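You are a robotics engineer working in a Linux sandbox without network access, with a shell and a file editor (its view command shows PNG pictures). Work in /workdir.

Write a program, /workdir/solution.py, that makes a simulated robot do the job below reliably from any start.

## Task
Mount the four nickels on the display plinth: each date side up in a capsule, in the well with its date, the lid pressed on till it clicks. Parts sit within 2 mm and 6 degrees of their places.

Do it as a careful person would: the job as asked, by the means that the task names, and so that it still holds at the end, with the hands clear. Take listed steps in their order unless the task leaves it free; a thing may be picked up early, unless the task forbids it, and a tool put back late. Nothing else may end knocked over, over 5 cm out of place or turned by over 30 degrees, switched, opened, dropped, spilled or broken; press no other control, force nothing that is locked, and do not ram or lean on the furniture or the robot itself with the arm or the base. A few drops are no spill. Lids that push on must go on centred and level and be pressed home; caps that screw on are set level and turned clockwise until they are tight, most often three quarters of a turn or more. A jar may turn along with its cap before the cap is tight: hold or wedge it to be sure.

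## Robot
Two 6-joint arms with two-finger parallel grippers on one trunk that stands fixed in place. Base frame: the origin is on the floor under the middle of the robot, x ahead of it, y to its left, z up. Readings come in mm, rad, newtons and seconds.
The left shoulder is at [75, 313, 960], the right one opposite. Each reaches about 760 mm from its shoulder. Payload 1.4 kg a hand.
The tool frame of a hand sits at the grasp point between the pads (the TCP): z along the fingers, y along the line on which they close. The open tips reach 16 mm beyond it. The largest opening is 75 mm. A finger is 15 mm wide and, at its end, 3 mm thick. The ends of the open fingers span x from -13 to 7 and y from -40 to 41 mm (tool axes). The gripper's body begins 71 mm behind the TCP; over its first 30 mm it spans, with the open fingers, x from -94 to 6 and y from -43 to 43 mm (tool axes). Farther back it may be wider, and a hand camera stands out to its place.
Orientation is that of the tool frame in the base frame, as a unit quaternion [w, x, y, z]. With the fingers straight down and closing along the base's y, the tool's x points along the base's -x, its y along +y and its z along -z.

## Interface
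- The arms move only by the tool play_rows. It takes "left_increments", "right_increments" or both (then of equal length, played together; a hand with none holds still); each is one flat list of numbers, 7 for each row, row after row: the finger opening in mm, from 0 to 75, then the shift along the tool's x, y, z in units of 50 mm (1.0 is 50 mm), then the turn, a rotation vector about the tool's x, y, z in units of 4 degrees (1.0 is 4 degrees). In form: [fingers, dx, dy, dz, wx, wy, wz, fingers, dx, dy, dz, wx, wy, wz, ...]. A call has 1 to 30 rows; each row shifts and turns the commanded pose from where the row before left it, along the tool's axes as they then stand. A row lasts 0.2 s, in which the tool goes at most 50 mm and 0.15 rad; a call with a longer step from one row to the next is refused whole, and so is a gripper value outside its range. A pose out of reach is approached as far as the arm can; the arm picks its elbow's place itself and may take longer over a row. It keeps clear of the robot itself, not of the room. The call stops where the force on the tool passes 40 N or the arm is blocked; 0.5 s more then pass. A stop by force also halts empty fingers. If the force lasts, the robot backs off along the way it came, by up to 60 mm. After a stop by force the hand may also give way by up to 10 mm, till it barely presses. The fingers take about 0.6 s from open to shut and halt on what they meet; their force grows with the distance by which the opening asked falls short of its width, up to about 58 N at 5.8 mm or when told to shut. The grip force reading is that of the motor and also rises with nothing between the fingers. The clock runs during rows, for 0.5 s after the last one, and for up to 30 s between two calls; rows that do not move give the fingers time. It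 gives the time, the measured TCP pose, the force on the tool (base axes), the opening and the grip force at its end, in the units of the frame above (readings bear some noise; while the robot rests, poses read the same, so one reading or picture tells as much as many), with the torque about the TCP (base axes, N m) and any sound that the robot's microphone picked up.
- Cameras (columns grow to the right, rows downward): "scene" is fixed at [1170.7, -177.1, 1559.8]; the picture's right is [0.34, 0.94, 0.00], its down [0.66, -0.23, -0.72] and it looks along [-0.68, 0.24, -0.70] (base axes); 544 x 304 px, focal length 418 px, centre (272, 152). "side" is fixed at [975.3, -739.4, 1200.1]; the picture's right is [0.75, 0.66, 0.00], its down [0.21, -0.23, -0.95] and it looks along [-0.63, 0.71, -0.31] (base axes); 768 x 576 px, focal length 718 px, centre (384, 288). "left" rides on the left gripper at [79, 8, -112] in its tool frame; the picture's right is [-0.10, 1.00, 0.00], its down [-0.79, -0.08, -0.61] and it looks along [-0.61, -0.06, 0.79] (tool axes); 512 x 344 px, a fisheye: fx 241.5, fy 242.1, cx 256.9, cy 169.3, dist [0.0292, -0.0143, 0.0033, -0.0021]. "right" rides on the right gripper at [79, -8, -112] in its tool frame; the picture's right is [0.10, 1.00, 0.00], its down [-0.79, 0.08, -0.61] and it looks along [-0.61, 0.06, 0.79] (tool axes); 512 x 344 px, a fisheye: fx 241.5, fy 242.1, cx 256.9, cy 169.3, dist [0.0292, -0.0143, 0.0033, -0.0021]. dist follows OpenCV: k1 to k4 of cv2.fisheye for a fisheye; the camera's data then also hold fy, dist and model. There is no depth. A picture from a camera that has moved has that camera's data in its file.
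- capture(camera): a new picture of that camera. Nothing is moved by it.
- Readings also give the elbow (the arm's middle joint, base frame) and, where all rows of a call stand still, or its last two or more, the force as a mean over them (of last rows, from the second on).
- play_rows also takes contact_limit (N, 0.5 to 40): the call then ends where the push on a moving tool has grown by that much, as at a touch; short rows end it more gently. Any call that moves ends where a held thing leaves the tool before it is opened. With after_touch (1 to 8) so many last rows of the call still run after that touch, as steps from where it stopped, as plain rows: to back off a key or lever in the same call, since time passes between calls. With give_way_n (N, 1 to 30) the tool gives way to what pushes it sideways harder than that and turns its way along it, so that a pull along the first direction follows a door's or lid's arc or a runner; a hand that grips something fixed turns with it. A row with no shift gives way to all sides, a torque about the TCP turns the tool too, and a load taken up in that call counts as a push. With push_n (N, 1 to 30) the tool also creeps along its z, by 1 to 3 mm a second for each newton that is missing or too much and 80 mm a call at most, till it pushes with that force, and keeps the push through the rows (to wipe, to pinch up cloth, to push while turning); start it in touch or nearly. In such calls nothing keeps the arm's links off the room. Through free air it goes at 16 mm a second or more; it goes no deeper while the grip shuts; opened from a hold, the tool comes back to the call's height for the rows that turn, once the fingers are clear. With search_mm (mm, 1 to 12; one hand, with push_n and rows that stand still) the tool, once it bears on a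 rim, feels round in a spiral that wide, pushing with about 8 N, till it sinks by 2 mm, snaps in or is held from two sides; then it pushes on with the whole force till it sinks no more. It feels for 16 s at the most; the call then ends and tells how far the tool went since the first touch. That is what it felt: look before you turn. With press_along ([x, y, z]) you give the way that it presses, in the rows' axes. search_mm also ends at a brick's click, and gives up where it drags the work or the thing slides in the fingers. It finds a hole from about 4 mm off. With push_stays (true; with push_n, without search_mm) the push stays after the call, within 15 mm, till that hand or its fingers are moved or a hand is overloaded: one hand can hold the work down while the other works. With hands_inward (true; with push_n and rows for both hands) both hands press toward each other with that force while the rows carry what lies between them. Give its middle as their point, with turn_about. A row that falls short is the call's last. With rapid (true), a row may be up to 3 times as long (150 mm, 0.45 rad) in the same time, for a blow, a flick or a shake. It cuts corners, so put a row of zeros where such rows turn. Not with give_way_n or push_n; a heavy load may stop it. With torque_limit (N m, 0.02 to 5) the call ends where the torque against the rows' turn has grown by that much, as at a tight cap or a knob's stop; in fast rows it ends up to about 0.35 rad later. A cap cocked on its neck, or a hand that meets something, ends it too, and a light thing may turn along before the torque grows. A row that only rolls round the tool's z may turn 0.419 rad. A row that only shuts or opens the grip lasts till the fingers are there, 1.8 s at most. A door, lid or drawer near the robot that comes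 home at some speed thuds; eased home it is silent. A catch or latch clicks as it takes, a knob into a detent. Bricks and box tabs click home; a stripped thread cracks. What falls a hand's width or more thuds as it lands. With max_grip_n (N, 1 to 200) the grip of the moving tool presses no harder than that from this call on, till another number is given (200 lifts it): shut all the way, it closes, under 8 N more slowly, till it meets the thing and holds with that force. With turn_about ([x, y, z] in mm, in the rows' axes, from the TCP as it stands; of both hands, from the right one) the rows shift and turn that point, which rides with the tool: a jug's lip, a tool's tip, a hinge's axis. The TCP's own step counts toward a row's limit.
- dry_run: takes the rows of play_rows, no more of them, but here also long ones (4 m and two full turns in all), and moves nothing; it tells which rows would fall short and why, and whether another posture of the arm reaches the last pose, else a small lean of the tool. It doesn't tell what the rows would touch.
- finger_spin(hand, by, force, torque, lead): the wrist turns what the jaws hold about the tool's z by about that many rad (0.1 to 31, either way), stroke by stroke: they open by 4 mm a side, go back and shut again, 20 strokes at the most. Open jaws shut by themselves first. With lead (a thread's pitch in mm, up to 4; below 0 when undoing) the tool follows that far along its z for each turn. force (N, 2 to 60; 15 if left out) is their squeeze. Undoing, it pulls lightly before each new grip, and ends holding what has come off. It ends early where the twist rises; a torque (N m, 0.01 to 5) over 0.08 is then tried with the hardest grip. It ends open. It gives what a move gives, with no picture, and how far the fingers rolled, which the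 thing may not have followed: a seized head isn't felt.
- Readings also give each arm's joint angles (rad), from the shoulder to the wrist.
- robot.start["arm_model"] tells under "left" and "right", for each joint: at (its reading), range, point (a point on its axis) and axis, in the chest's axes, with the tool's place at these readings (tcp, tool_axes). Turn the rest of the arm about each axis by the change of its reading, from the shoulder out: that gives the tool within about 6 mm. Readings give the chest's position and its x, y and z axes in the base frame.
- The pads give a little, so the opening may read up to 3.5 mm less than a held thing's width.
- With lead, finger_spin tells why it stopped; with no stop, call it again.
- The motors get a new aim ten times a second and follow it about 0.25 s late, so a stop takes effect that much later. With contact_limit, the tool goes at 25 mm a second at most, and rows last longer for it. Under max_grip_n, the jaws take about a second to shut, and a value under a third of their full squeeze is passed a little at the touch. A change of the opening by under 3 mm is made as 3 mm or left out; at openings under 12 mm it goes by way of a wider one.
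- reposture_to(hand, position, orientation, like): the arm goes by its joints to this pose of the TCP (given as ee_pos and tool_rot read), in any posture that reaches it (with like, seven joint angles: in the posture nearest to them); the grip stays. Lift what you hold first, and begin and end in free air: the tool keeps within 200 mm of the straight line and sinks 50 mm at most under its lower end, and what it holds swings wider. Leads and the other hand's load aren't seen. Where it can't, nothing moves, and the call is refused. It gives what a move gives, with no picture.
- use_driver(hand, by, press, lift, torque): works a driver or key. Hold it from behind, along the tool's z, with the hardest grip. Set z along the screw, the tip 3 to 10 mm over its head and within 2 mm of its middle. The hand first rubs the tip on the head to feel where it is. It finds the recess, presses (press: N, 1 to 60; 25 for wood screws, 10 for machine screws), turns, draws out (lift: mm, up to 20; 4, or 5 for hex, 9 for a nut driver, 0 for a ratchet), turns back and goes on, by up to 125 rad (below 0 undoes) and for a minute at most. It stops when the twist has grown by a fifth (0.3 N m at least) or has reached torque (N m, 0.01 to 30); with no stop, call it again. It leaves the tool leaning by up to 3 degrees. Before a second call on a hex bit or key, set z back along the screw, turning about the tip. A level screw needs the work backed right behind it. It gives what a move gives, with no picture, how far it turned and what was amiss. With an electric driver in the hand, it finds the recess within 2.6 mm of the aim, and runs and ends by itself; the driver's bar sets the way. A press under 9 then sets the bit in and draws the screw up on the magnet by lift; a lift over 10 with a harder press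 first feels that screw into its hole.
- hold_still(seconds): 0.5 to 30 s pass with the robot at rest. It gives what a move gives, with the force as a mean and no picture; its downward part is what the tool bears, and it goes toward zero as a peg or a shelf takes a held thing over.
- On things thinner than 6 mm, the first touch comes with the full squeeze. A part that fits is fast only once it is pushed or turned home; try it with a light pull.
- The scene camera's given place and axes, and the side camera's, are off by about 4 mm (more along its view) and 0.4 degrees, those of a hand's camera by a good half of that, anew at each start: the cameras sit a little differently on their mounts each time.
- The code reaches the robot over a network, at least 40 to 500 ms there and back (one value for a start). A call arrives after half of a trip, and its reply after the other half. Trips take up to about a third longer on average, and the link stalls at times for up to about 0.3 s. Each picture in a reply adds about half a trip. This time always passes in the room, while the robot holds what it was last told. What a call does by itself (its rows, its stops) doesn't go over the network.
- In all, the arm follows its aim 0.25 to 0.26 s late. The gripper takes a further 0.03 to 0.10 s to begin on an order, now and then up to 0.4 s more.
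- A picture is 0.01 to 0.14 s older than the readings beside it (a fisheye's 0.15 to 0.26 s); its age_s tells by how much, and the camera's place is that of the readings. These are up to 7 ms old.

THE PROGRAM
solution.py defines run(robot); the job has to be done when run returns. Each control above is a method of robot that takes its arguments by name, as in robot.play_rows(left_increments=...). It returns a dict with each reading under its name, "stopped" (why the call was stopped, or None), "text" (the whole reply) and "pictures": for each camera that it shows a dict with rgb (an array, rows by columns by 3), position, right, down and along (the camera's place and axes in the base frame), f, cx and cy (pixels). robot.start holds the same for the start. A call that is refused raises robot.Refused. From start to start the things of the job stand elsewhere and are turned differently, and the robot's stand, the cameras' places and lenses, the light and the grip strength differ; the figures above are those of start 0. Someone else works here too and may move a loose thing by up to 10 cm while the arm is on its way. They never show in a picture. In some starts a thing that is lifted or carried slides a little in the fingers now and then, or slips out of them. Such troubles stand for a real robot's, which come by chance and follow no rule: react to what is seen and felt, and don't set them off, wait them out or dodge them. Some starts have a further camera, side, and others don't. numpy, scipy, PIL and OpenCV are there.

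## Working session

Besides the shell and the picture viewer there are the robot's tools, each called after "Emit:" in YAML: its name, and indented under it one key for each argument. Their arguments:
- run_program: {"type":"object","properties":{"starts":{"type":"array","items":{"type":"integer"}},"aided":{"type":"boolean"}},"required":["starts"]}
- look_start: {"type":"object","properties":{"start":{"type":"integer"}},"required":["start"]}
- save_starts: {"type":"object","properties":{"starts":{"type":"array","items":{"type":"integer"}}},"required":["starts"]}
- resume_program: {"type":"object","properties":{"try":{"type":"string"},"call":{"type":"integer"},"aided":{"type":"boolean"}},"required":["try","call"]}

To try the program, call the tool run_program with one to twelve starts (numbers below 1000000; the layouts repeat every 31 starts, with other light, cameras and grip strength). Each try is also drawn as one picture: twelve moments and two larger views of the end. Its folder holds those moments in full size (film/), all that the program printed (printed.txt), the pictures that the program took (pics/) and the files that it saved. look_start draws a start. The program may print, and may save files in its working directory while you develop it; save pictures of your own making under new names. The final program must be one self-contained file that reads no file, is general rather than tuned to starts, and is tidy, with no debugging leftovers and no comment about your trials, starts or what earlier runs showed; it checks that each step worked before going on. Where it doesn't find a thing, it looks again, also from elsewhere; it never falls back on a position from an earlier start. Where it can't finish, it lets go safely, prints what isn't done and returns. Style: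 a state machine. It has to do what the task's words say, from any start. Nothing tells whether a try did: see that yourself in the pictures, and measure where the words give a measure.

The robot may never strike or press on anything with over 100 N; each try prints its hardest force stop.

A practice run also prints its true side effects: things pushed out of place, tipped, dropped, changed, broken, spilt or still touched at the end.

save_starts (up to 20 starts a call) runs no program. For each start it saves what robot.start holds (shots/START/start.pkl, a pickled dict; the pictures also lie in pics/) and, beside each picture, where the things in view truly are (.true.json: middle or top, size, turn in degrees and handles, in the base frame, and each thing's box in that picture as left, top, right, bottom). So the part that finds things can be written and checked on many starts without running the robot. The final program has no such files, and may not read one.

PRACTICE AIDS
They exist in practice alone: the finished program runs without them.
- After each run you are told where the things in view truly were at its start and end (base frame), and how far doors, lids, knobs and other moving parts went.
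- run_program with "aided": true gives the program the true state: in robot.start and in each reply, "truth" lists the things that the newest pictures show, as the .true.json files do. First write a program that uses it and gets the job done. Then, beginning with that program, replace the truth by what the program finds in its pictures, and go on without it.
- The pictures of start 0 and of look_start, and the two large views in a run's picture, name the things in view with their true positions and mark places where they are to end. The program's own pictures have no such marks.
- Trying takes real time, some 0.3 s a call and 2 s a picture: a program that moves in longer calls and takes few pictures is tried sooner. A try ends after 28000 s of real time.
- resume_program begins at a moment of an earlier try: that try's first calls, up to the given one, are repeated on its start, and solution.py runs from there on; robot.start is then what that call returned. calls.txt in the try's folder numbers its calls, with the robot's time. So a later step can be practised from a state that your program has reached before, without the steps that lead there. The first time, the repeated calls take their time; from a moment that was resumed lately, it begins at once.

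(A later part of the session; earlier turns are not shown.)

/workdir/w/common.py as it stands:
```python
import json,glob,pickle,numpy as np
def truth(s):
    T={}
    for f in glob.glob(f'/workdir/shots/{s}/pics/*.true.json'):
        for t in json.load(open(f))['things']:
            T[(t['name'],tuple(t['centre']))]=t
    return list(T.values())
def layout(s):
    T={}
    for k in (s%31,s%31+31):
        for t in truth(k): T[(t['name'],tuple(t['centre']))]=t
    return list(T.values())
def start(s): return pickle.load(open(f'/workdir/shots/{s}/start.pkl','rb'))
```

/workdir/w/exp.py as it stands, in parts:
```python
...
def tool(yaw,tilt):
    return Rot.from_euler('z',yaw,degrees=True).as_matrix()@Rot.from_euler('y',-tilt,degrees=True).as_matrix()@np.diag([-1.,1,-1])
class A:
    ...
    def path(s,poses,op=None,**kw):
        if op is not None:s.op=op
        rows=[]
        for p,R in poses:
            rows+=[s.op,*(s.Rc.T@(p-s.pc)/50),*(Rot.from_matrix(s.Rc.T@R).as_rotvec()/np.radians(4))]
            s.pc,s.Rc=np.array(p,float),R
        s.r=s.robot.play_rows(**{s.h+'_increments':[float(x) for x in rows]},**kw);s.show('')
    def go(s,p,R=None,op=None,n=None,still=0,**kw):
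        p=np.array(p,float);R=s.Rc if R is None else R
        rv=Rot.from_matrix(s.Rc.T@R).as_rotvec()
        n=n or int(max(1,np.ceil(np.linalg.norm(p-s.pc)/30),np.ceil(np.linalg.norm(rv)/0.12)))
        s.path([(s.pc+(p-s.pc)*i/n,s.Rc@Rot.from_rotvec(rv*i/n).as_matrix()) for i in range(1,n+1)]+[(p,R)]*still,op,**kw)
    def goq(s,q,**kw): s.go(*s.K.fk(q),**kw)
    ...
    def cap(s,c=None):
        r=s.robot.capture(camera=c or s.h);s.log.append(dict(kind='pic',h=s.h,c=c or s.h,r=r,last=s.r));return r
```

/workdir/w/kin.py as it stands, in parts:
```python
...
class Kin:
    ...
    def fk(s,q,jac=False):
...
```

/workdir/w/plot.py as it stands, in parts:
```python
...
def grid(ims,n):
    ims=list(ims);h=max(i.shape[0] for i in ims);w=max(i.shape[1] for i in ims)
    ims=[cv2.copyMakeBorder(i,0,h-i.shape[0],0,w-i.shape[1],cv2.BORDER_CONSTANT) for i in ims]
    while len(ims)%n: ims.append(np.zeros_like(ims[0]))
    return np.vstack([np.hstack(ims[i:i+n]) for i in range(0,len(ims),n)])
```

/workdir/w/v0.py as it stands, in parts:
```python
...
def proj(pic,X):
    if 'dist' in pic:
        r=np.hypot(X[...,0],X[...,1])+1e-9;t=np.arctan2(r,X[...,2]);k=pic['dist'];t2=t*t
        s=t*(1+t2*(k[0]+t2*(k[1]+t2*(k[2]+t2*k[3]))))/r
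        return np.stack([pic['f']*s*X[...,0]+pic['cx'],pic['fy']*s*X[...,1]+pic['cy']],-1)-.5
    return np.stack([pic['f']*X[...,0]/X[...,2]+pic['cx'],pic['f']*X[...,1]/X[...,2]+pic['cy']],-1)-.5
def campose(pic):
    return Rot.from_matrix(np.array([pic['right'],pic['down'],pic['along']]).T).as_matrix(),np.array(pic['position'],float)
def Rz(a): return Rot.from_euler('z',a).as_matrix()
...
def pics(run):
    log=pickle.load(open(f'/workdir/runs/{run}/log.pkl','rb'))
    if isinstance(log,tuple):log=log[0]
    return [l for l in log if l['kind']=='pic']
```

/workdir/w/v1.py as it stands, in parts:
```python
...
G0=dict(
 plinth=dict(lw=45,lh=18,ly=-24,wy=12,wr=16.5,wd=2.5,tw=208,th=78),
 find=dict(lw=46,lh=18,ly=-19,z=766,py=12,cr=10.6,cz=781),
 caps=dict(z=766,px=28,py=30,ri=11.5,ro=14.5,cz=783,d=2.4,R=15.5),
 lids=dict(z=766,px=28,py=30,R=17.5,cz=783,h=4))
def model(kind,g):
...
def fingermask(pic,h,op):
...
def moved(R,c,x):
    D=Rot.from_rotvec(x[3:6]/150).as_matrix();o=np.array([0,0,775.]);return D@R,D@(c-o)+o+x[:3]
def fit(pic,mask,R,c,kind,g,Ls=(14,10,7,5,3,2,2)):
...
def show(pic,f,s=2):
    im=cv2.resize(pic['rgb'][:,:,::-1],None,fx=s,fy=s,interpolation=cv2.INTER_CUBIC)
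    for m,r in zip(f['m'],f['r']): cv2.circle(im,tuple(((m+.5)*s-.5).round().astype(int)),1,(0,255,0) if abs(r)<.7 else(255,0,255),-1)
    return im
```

View /workdir/w/m.png

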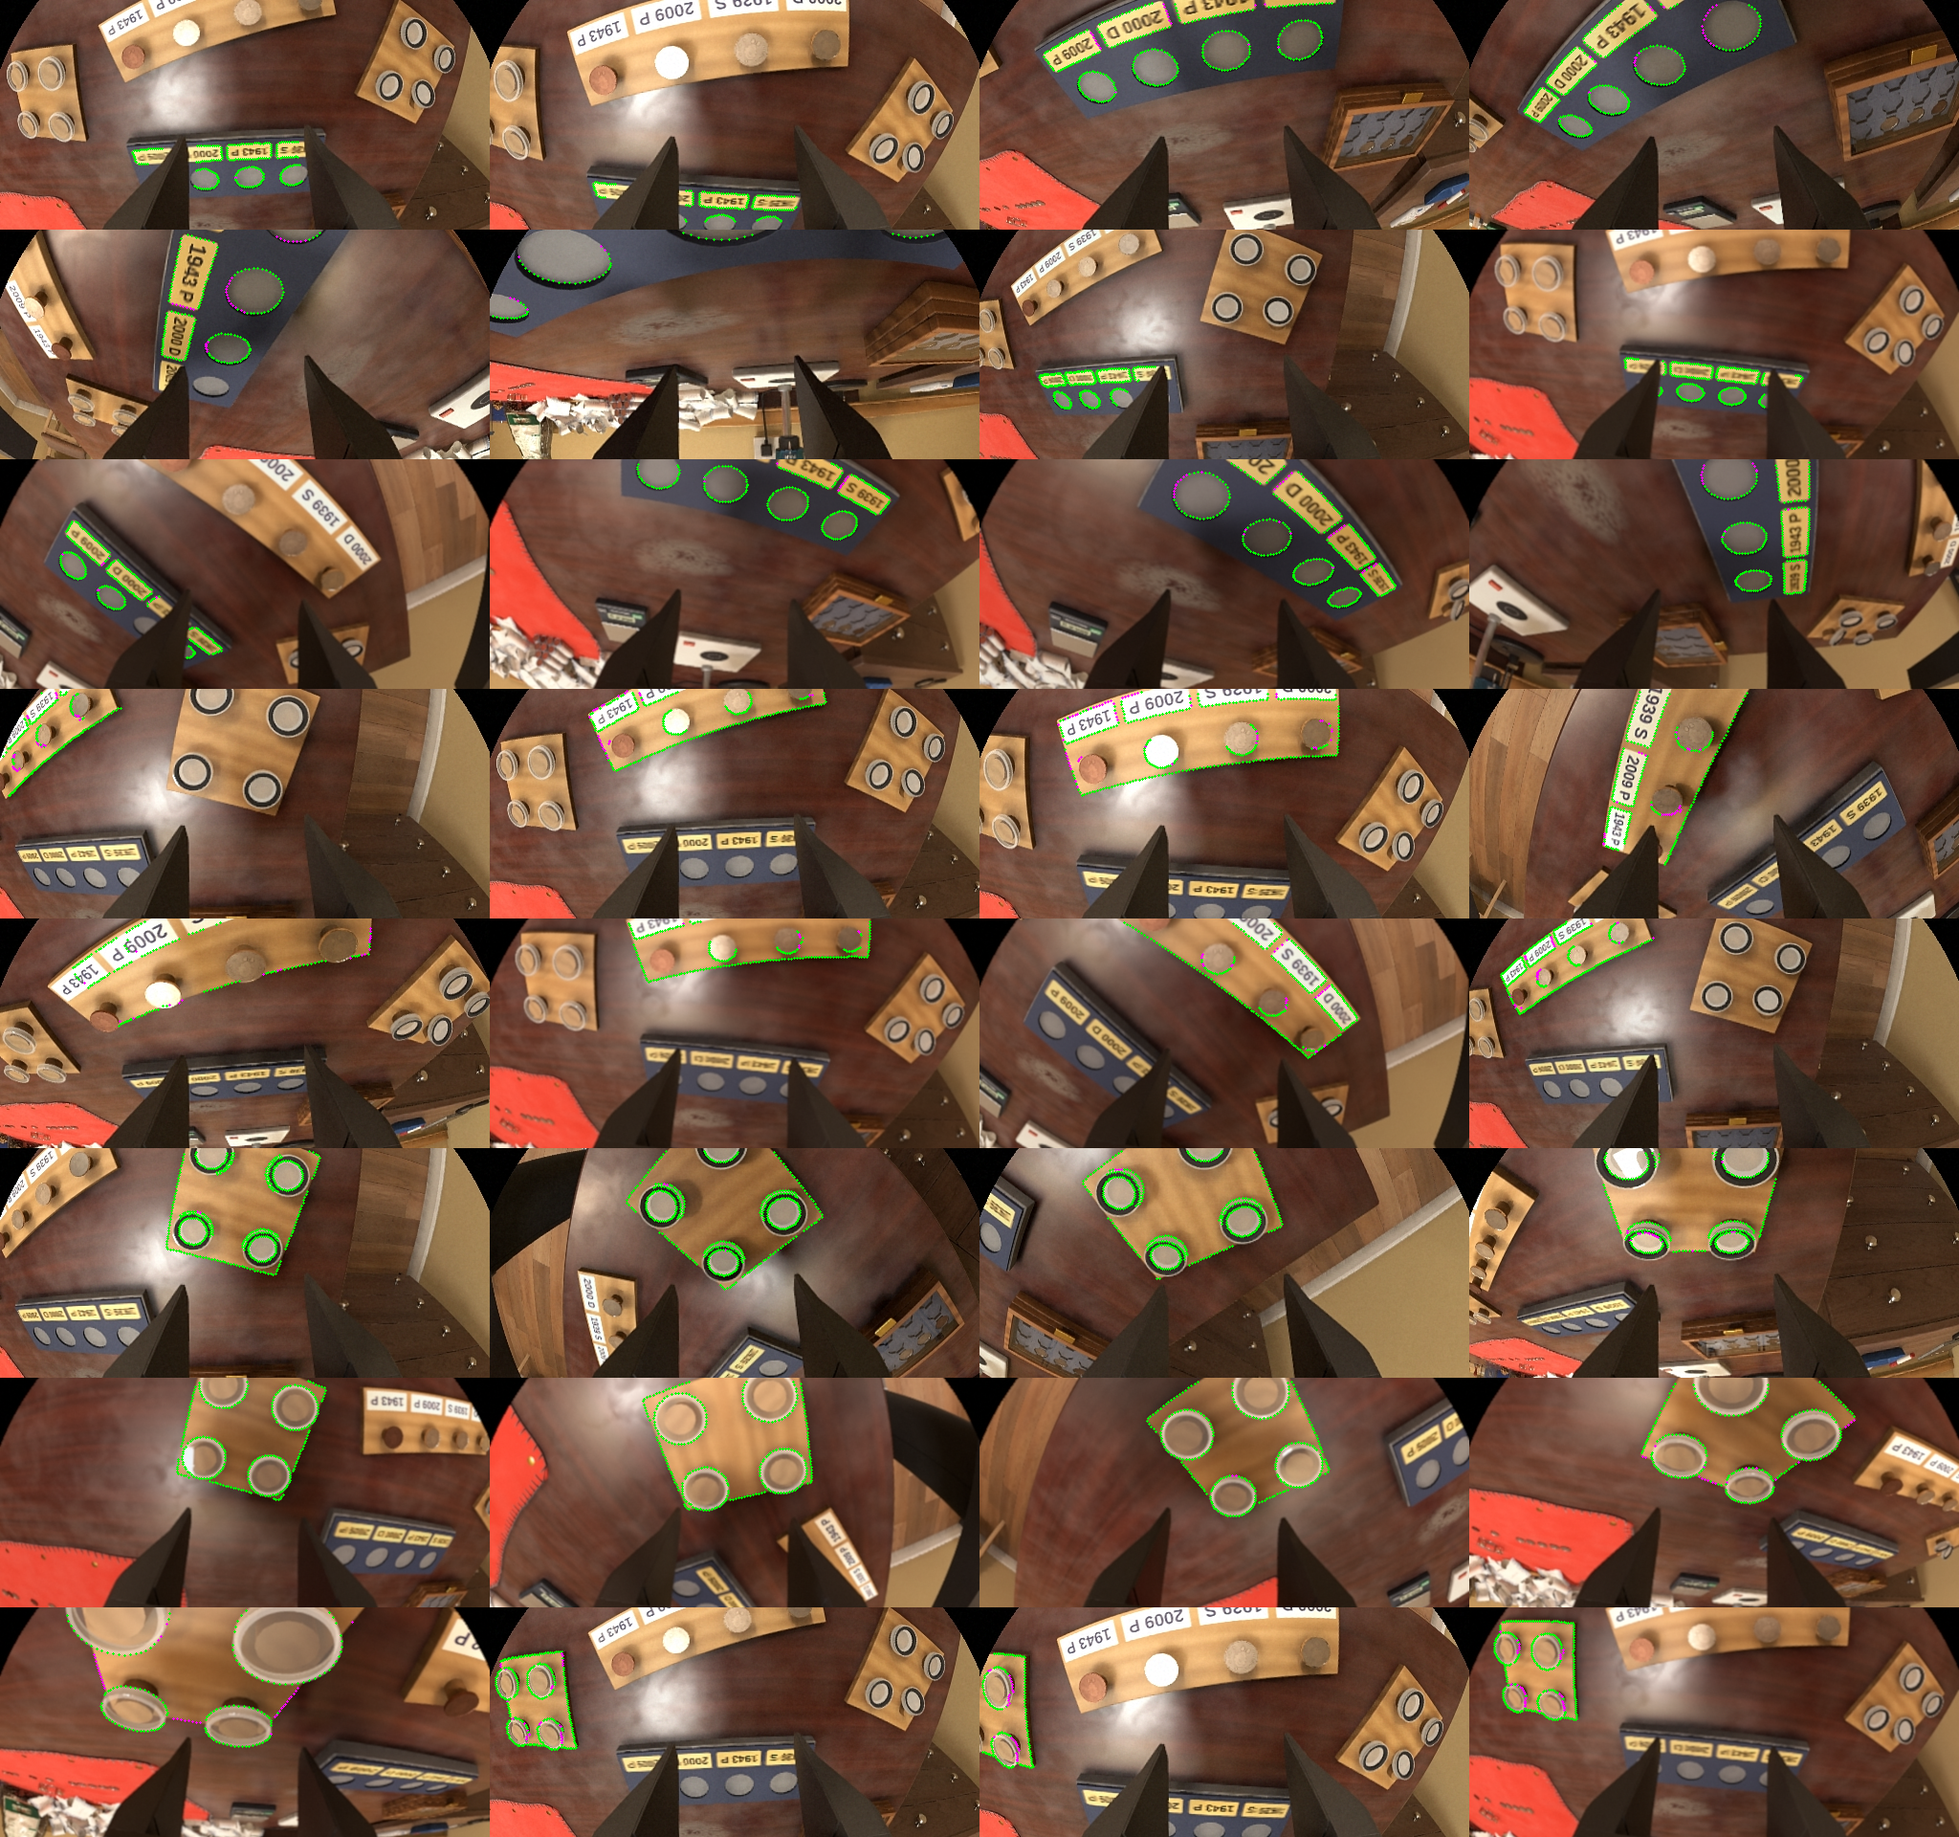

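```bash
cd /workdir && cat > w/cal2.py <<'E'
import sys;sys.path.insert(0,'/workdir/w')
from v1 import *
from plot import *
np.set_printoptions(precision=2,suppress=True,linewidth=200)
out=pickle.load(open('/workdir/w/cal.pkl','rb'))
free=dict(plinth=['lw','lh','ly','wr','wd'],find=['lw','lh','ly','z'],caps=['z','px','py','ri','ro','d','R'],lids=['z','px','py','R','h'])
for kind,F in out.items():
  F=[f for f in F if f['score']>.73*f['vis'] and not(kind=='plinth' and f['score'] in(178,))]
  for intr in (0,1):
    g=dict(G0[kind]);keys=free[kind];cam=[0 if f['pic']['right'] is None else int(hash(f['pic']['rgb'][170,0:3].tobytes())==0) for f in F]
    for rep in range(3):
        F2=[]
        for f in F:
            h=fit(f['pic'],f['mask'],f['R'],f['c'],kind,g,(3,2));h['pic']=f['pic'];h['mask']=f['mask'];F2.append(h)
        F=F2
        def res(x):
            gg=dict(g);gg.update(zip(keys,x));E,_=model(kind,gg);o=[];k=len(keys);ii=x[k:k+3];k+=3
            for f in F:
                R,c=moved(f['R'],f['c'],x[k:k+6]);dil=x[k+6:k+10];k+=10;pic=dict(f['pic'])
                if intr:pic['f']*=1+ii[0]/100;pic['fy']*=1+ii[0]/100;pic['cx']+=ii[1];pic['cy']+=ii[2]
                ok=f['ok'];o.append(((((proj(pic,(E[0][ok]-c)@R)-f['m'])*f['n']).sum(1)+dil[E[3][ok]])));o.append(dil*.3)
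            return np.concatenate(o+[ii*.01])
        x0=np.r_[[g[k] for k in keys],np.zeros(3+10*len(F))]
        s=least_squares(res,x0,loss='cauchy',f_scale=.3,max_nfev=8)
        g.update(zip(keys,s.x))
    sd=np.sqrt(np.diag(np.linalg.pinv(s.jac.T@s.jac)))*.25
    print(kind,{k:(round(float(g[k]),2),round(float(e),2)) for k,e in zip(keys,sd)},'intr',s.x[len(keys):len(keys)+3],sd[len(keys):len(keys)+3],'med',np.median(np.abs(s.fun)).round(3),'dil',s.x[len(keys)+3:].reshape(-1,10)[:,6:].mean(0))
E
time python3 w/cal2.py
```

```text
plinth {'lw': (44.02, 0.09), 'lh': (18.14, 0.08), 'ly': (-24.11, 0.03), 'wr': (15.84, 0.04), 'wd': (2.04, 0.09)} intr [-0. -0. -0.] [25. 25. 25.] med 0.099 dil [ 0.24  0.14 -0.17  0.  ]
plinth {'lw': (44.25, 0.09), 'lh': (18.37, 0.09), 'ly': (-24.1, 0.03), 'wr': (15.85, 0.04), 'wd': (2.17, 0.09)} intr [ 0.   -0.    0.02] [0.15 0.88 0.51] med 0.104 dil [ 0.14  0.13 -0.07  0.  ]
find {'lw': (44.33, 0.22), 'lh': (17.59, 0.22), 'ly': (-19.81, 0.05), 'z': (766.5, 0.2)} intr [ 0.  0. -0.] [25. 25. 25.] med 0.132 dil [ 0.23 -0.04 -0.53  0.  ]
find {'lw': (44.37, 0.22), 'lh': (17.64, 0.22), 'ly': (-19.82, 0.07), 'z': (766.51, 0.19)} intr [-0.06 -0.01 -0.01] [0.33 0.93 1.1 ] med 0.134 dil [ 0.21 -0.04 -0.52 -0.  ]
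caps {'z': (767.55, 0.18), 'px': (27.95, 0.09), 'py': (29.95, 0.09), 'ri': (10.74, 0.09), 'ro': (14.79, 0.16), 'd': (2.57, 0.12), 'R': (15.38, 0.19)} intr [0. 0. 0.] [25. 25. 25.] med 0.122 dil [-0.14  0.52 -1.01 -0.37]
caps {'z': (767.46, 0.25), 'px': (28.04, 0.09), 'py': (30.04, 0.1), 'ri': (10.81, 0.08), 'ro': (14.62, 0.18), 'd': (2.56, 0.13), 'R': (15.37, 0.2)} intr [-0.34  0.02 -0.25] [0.42 1.15 1.28] med 0.121 dil [ 0.13  0.47 -0.68 -0.28]
lids {'z': (767.24, 0.1), 'px': (27.64, 0.06), 'py': (29.63, 0.07), 'R': (17.13, 0.07), 'h': (4.83, 0.11)} intr [-0.  0. -0.] [25. 25. 25.] med 0.151 dil [-0.42  0.05 -0.   -0.  ]
lids {'z': (766.96, 0.08), 'px': (27.87, 0.05), 'py': (29.85, 0.06), 'R': (17.14, 0.06), 'h': (4.76, 0.1)} intr [-1.56  5.17 -4.72] [0.25 0.82 0.9 ] med 0.125 dil [0.05 0.26 0.   0.  ]
real	0m14.439s
user	0m24.764s
sys	0m0.161s
```

```bash
cd /workdir && cat > w/cal3.py <<'E'
import sys;sys.path.insert(0,'/workdir/w')
from v1 import *
from plot import *
from common import *
np.set_printoptions(precision=2,suppress=True,linewidth=200)
G0['plinth'].update(lw=44,wr=15.9,wd=2.2);G0['caps'].update(z=767,ri=10.9,ro=14.7,d=2.5);G0['find'].update(lw=44,ly=-20,z=767)
L=pics('007_start1');T={t['name']:t for t in truth(1)}
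names=dict(plinth='display plinth',find='find board',caps='capsule board',lids='lid board')
rng=np.random.default_rng(0);ims=[]
for kind,idx in (('caps',range(9)),('plinth',range(9)),('plinth',range(9,18))):
    last=None
    for i in idx:
        l=L[i];pic=l['r']['pictures'][l['c']];t=T[names[kind]];B=Rz(np.radians(t['yaw']));R,c=campose(pic)
        R,c=B.T@R,B.T@(c-np.r_[t['centre'][:2],0]);mask=fingermask(pic,l['c'],l['last'][l['c']+'_opening'])
        F=[]
        for k in range(30 if last is None else 1):
            D=Rot.from_rotvec(rng.normal(0,.045,3)).as_matrix()
            f=fit(pic,mask,D@R,c+rng.normal(0,5,3),kind,G0[kind]) if last is None else fit(pic,mask,last[0]@R,c+last[1],kind,G0[kind])
            if f:F.append(f)
        f=max(F,key=lambda f:f['score']);last=(f['R']@R.T,f['c']-c)
        tip=np.array([0,-25,148.])
        print(kind,i,f['score'],f['vis'],'dtip',B@(f['c']+f['R']@tip-c-R@tip),'rot',B@np.degrees(Rot.from_matrix(f['R']@R.T).as_rotvec()),f['dil'],l['last']['left_joint angles'])
        if i%3==0:ims.append(show(pic,f,1)[:240])
cv2.imwrite('/workdir/w/m.png',grid(ims,3))
E
time python3 w/cal3.py
```

```text
caps 0 265 266 dtip [ 0.99  5.26 -5.21] rot [1.37 2.54 5.08] [ 0.12  0.23 -0.41 -0.13] [0.361, 0.527, 0.0, 1.539, 0.895, 1.564, -0.005]
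caps 1 274 274 dtip [ 1.58  6.52 -4.96] rot [1.49 2.32 5.21] [ 0.09  0.2  -0.39 -0.15] [0.367, 0.543, 0.0, 1.538, 0.918, 1.593, -0.01]
caps 2 288 288 dtip [ 1.62  5.65 -4.87] rot [1.6  2.31 5.21] [ 0.06  0.21 -0.39 -0.16] [0.365, 0.567, 0.0, 1.529, 0.925, 1.595, -0.021]
caps 3 283 283 dtip [ 1.12  5.31 -5.25] rot [1.51 2.42 5.1 ] [ 0.08  0.2  -0.43 -0.13] [0.365, 0.567, 0.0, 1.527, 0.925, 1.581, -0.031]
caps 4 274 274 dtip [ 1.39  5.91 -4.98] rot [1.53 2.39 5.19] [ 0.09  0.19 -0.39 -0.13] [0.365, 0.565, 0.0, 1.517, 0.93, 1.58, -0.012]
caps 5 295 295 dtip [ 1.06  6.45 -5.05] rot [1.63 2.57 5.21] [ 0.04  0.18 -0.43 -0.14] [0.365, 0.567, 0.0, 1.531, 0.929, 1.571, 0.007]
caps 6 278 278 dtip [ 0.97  5.04 -4.63] rot [1.58 2.53 5.04] [ 0.09  0.22 -0.42 -0.15] [0.36, 0.567, 0.0, 1.525, 0.923, 1.573, -0.01]
caps 7 296 296 dtip [ 0.75  4.53 -4.79] rot [1.64 2.6  5.01] [ 0.05  0.19 -0.43 -0.1 ] [0.347, 0.569, 0.0, 1.532, 0.927, 1.559, -0.01]
caps 8 291 291 dtip [ 1.09  5.34 -4.82] rot [1.49 2.53 5.09] [ 0.04  0.19 -0.39 -0.13] [0.351, 0.569, 0.0, 1.527, 0.925, 1.571, -0.037]
plinth 0 287 289 dtip [ 0.06  5.12 -6.81] rot [1.27 1.6  4.48] [ 0.27  0.   -0.14  0.  ] [0.361, 0.527, 0.0, 1.539, 0.895, 1.564, -0.005]
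plinth 1 216 221 dtip [ 1.25  6.33 -7.26] rot [1.25 1.31 4.49] [ 0.26  0.02 -0.11  0.  ] [0.367, 0.543, 0.0, 1.538, 0.918, 1.593, -0.01]
plinth 2 171 176 dtip [ 1.92  5.49 -7.05] rot [1.29 1.53 4.43] [ 0.25  0.02 -0.09  0.  ] [0.365, 0.567, 0.0, 1.529, 0.925, 1.595, -0.021]
plinth 3 172 175 dtip [ 0.84  4.91 -7.69] rot [1.32 1.36 4.4 ] [ 0.22  0.04 -0.06  0.  ] [0.365, 0.567, 0.0, 1.527, 0.925, 1.581, -0.031]
plinth 4 206 208 dtip [ 1.15  5.78 -7.1 ] rot [1.28 1.45 4.43] [ 0.22  0.04 -0.09  0.  ] [0.365, 0.565, 0.0, 1.517, 0.93, 1.58, -0.012]
plinth 5 180 183 dtip [ 1.25  6.36 -7.44] rot [1.34 1.62 4.43] [ 0.18  0.01 -0.11  0.  ] [0.365, 0.567, 0.0, 1.531, 0.929, 1.571, 0.007]
plinth 6 188 190 dtip [ 0.8   4.8  -6.96] rot [1.33 1.54 4.35] [ 0.19  0.03 -0.08  0.  ] [0.36, 0.567, 0.0, 1.525, 0.923, 1.573, -0.01]
plinth 7 178 185 dtip [ 0.57  4.6  -6.53] rot [1.42 1.65 4.27] [ 0.19  0.03 -0.09  0.  ] [0.347, 0.569, 0.0, 1.532, 0.927, 1.559, -0.01]
plinth 8 177 182 dtip [ 0.94  4.99 -7.  ] rot [1.29 1.5  4.39] [ 0.2   0.   -0.09  0.  ] [0.351, 0.569, 0.0, 1.527, 0.925, 1.571, -0.037]
plinth 9 109 109 dtip [ 2.2   5.53 -8.25] rot [-0.34  3.14  4.4 ] [ 0.   -0.08 -0.16  0.  ] [0.349, 0.873, 0.0, 1.101, 0.55, 1.588, -0.002]
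plinth 10 149 153 dtip [ 2.14  5.66 -8.27] rot [-0.08  3.43  4.5 ] [ 0.   -0.09 -0.16  0.  ] [0.344, 0.887, 0.0, 1.121, 0.559, 1.595, -0.01]
plinth 11 164 169 dtip [ 1.65  3.8  -9.04] rot [-0.16  3.46  4.25] [-0.02 -0.12 -0.18  0.  ] [0.344, 0.894, 0.0, 1.101, 0.574, 1.585, -0.005]
plinth 12 153 160 dtip [ 2.36  5.52 -8.91] rot [-0.18  3.45  4.46] [-0.01 -0.12 -0.18  0.  ] [0.339, 0.902, 0.0, 1.114, 0.557, 1.578, -0.01]
plinth 13 145 153 dtip [ 1.24  4.89 -8.64] rot [-0.09  3.23  4.48] [ 0.   -0.09 -0.19  0.  ] [0.339, 0.904, 0.0, 1.114, 0.555, 1.588, -0.009]
plinth 14 191 199 dtip [ 1.78  4.84 -8.8 ] rot [-0.2   3.2   4.46] [-0.03 -0.08 -0.2   0.  ] [0.342, 0.908, 0.0, 1.124, 0.567, 1.602, -0.026]
plinth 15 156 164 dtip [ 2.62  4.13 -8.72] rot [-0.26  3.25  4.36] [-0.01 -0.1  -0.15  0.  ] [0.34, 0.913, 0.0, 1.124, 0.538, 1.581, -0.03]
plinth 16 151 158 dtip [ 2.02  4.93 -8.52] rot [-0.18  3.23  4.4 ] [ 0.   -0.1  -0.15  0.  ] [0.347, 0.923, 0.0, 1.115, 0.538, 1.587, -0.021]
plinth 17 145 152 dtip [ 1.66  4.64 -8.11] rot [-0.09  3.14  4.45] [ 0.   -0.08 -0.14  0.  ] [0.342, 0.908, 0.0, 1.11, 0.557, 1.604, -0.023]
real	0m3.278s
user	0m3.320s
sys	0m0.152s
```

View /workdir/w/m.png

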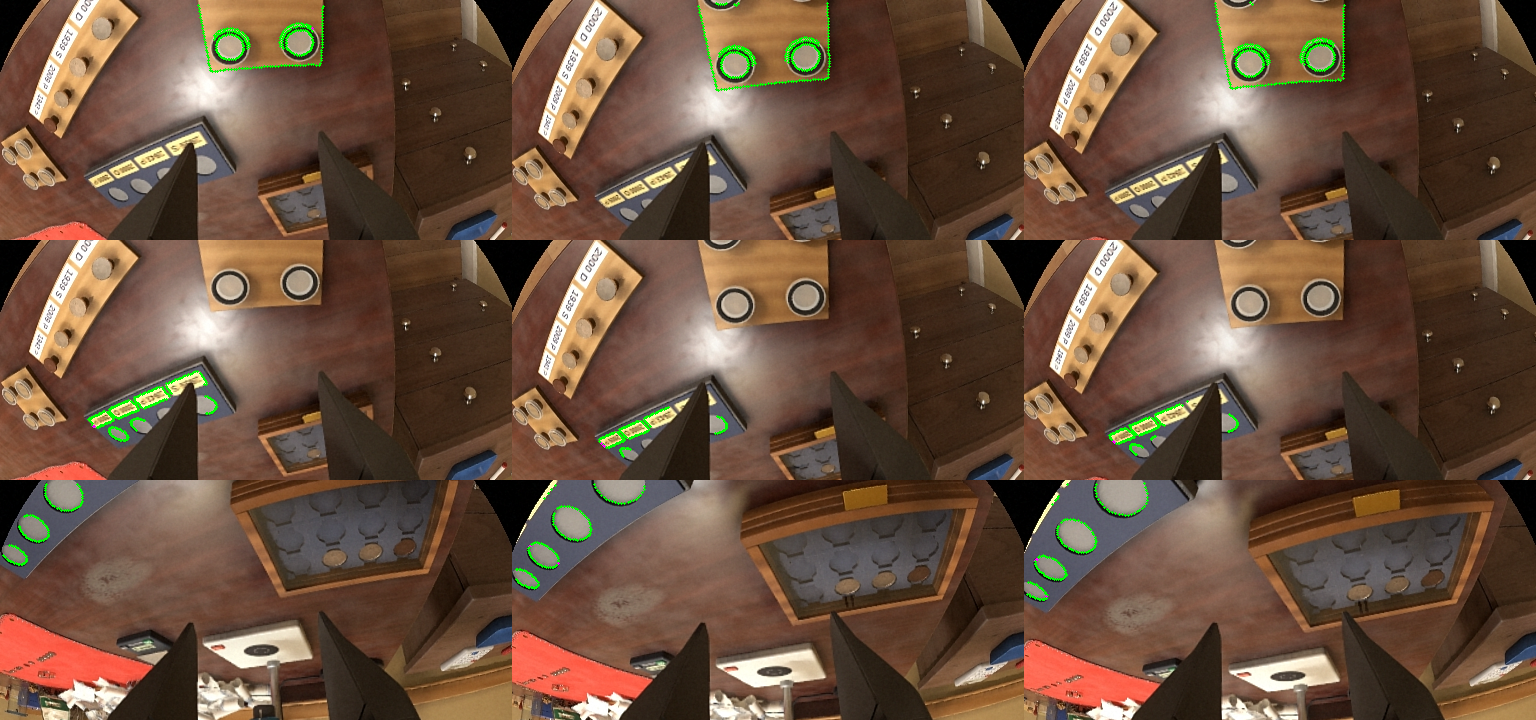

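```bash
cd /workdir && cat > solution.py <<'E'
import sys; sys.path.insert(0,'/workdir/w')
from exp import *
def run(robot):
    log=[];a=A(robot,'left',log)
    D=np.array([4.5,13,7,10,9,9])*1e-3
    a.rep([400,190,880],tool(-18,15));a.go([410,190,840],op=40)
    q0=a.qc.copy()
    def dither():
        a.path([a.K.fk(q0+D*k*(-1)**i) for i,k in enumerate(np.linspace(2,.3,8)) for _ in range(2)]+[a.K.fk(q0)]*2);a.cap()
    for j in range(6):
        dither()
        for k in [3,4,5,6,7,8,9,10,11,12,6,2,1,0,-1,-2,-3,-4,-5,-6,-7]:
            a.goq(q0+np.eye(6)[j]*D*k*.2,still=1);a.cap();log[-1]['j']=j
    pickle.dump(log,open('log.pkl','wb'))
E
```

```text
(no output)
```

Emit:
run_program:
  starts: [1]
  aided: true

```text
start 1: the program ran to its end; ended at 206 s after 266 calls; force stops 0; side effects: none; picture: runs/009_start1/film.png
truly, at the start (base frame, mm): display plinth middle [489.0, -5.0, 769.0], turned -90.0 degrees; coin capsule middle [351.0, 230.0, 780.0], turned -107.0 degrees; old nickel middle [334.0, 20.0, 780.0], turned -104.0 degrees; coin capsule middle [334.0, 176.0, 780.0], turned -107.0 degrees; dark war nickel middle [362.0, -76.0, 780.0], turned -79.0 degrees; coin capsule middle [408.0, 212.0, 780.0], turned -107.0 degrees; shiny nickel middle [321.0, 68.0, 780.0], turned -54.0 degrees; coin capsule middle [391.0, 158.0, 780.0], turned -107.0 degrees; modern nickel middle [348.0, -28.0, 780.0], turned -29.0 degrees; capsule lid middle [359.0, -171.0, 781.0], turned -101.0 degrees; capsule lid middle [348.0, -226.0, 781.0], turned -101.0 degrees; capsule lid middle [418.0, -182.0, 781.0], turned -101.0 degrees; capsule lid middle [407.0, -237.0, 781.0], turned -101.0 degrees; lid board middle [383.0, -204.0,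 771.0], turned -101.0 degrees; find board middle [330.0, -7.0, 769.0], turned -74.0 degrees; capsule board middle [371.0, 194.0, 768.0], turned -107.0 degrees
truly, at the end (base frame, mm): display plinth middle [489.0, -5.0, 769.0], turned -90.0 degrees; coin capsule middle [351.0, 230.0, 780.0], turned -107.0 degrees; old nickel middle [334.0, 20.0, 780.0], turned -104.0 degrees; coin capsule middle [334.0, 176.0, 780.0], turned -107.0 degrees; dark war nickel middle [362.0, -76.0, 780.0], turned -79.0 degrees; coin capsule middle [408.0, 212.0, 780.0], turned -107.0 degrees; shiny nickel middle [321.0, 68.0, 780.0], turned -54.0 degrees; coin capsule middle [391.0, 158.0, 780.0], turned -107.0 degrees; modern nickel middle [348.0, -28.0, 780.0], turned -29.0 degrees; capsule lid middle [359.0, -171.0, 781.0], turned -101.0 degrees; capsule lid middle [348.0, -226.0, 781.0], turned -101.0 degrees; capsule lid middle [418.0, -182.0, 781.0], turned -101.0 degrees; capsule lid middle [407.0, -237.0, 781.0], turned -101.0 degrees; capsule board middle [371.0, 194.0, 768.0], turned -107.0 degrees; coin case lid middle [619.0, 185.0, 785.0], turned to -0.0 degrees (shut 0.0, open 105.0); coin case middle [620.0, 185.0, 770.0], turned -90.0 degrees
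truly, parts that move: coin case lid turns from 0 (shut) to 105 (open) degrees: -0 at the start, -0 to -0 on the way, -0 at the end
.5 ] dq [-0.15 -2.7  10.03  0.93  2.37 -6.28] F [-0.5, 0.6, 0.6] op 40.0 0.1 
 t 181.9 cmd [409.86 189.55 840.  ] err [-3.06  1.75 -1.4 ] dq [-0.2  -2.82  9.86  0.91  2.39 -8.09] F [-1.2, 1.0, -0.1] op 40.0 0.0 
 t 183.3 cmd [409.83 189.47 840.  ] err [-2.93  1.83 -1.4 ] dq [-0.25 -2.76  9.73  0.79  2.41 -9.91] F [-0.6, -0.4, -0.1] op 40.0 0.0 
 t 184.7 cmd [409.81 189.4  840.  ] err [-2.91  1.9  -1.3 ] dq [ -0.25  -2.44   8.8    1.51   2.41 -11.71] F [-1.1, 0.1, 0.1] op 40.0 0.1 
 t 186.1 cmd [409.78 189.32 840.  ] err [-2.88  1.88 -1.2 ] dq [ -0.09  -2.6    8.73   1.57   2.35 -13.46] F [-0.4, 0.7, 0.2] op 40.0 0.0 
 t 187.5 cmd [409.76 189.25 840.  ] err [-2.86  1.75 -1.3 ] dq [  0.42  -2.48   8.74   1.2    2.83 -10.87] F [-0.5, 1.7, 0.1] op 40.0 0.0 
 t 188.9 cmd [409.74 189.17 840.  ] err [-2.74  1.83 -1.2 ] dq [  0.37  -2.68   8.88   0.56   2.85 -12.68] F [0.1, -1.1, -0.4] op 40.0 0.2 
 t 190.3 cmd [409.71 189.09 840.  ] err [-2.71  1.81 -1.2 ] dq [  0.54  -2.66   8.84   0.52   2.79 -14.43] F [-1.5, 0.8, -0.5] op 40.0 0.1 
 t 191.7 cmd [409.86 189.55 840.  ] err [-2.76  1.55 -1.2 ] dq [-0.15 -2.64  8.79  0.48  2.69 -3.75] F [-1.4, 0.4, 0.1] op 40.0 0.2 
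 t 193.1 cmd [409.95 189.85 840.  ] err [-2.85  1.15 -1.1 ] dq [ 0.32 -2.73  8.41  1.16  2.8   2.72] F [-1.4, 0.4, -0.4] op 40.0 0.1 
 t 194.5 cmd [409.98 189.92 840.  ] err [-2.68  1.28 -1.  ] dq [ 0.17 -2.82  8.19  1.11  2.62 -1.08] F [-0.9, -0.1, -1.0] op 40.0 0.1 
 t 195.9 cmd [410. 190. 840.] err [-2.6  1.2 -0.9] dq [ 0.13 -3.05  8.09  0.89  2.69  0.71] F [-1.5, -0.2, -0.5] op 40.0 0.1 
 t 197.3 cmd [410.02 190.08 840.  ] err [-2.62  0.32 -1.2 ] dq [ 1.59 -2.33  7.85  0.33  2.36  4.09] F [-1.2, -0.2, -0.3] op 40.0 0.1 
 t 198.7 cmd [410.05 190.15 840.  ] err [-2.65  0.25 -1.2 ] dq [ 1.59 -2.33  7.85  0.33  2.36  5.89] F [-1.2, 0.2, -0.3] op 40.0 0.0 
 t 200.1 cmd [410.07 190.23 840.  ] err [-2.57  0.37 -1.1 ] dq [ 1.21 -2.23  7.33  0.69  2.37  6.01] F [0.3, -0.7, 0.2] op 40.0 0.1 
 t 201.5 cmd [410.1 190.3 840. ] err [-2.5  0.5 -1.1] dq [ 1.12 -2.3   7.6   0.01  2.39  4.51] F [-0.1, 0.5, 0.4] op 40.0 0.2 
 t 202.9 cmd [410.12 190.38 840.  ] err [-2.42  0.52 -1.  ] dq [ 0.9  -2.36  7.16  0.65  2.47  6.24] F [0.2, 0.3, -0.1] op 40.0 0.1 
 t 204.3 cmd [410.15 190.45 840.  ] err [-2.45  0.45 -1.1 ] dq [ 0.9  -2.25  7.51 -0.07  2.47  8.04] F [-0.5, 0.2, 0.2] op 40.0 0.0 
 t 205.7 cmd [410.17 190.53 840.  ] err [-2.47  0.37 -1.1 ] dq [ 0.9  -2.25  7.51 -0.07  2.47  9.84] F [0.4, -0.2, 0.5] op 40.0 0.1
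```

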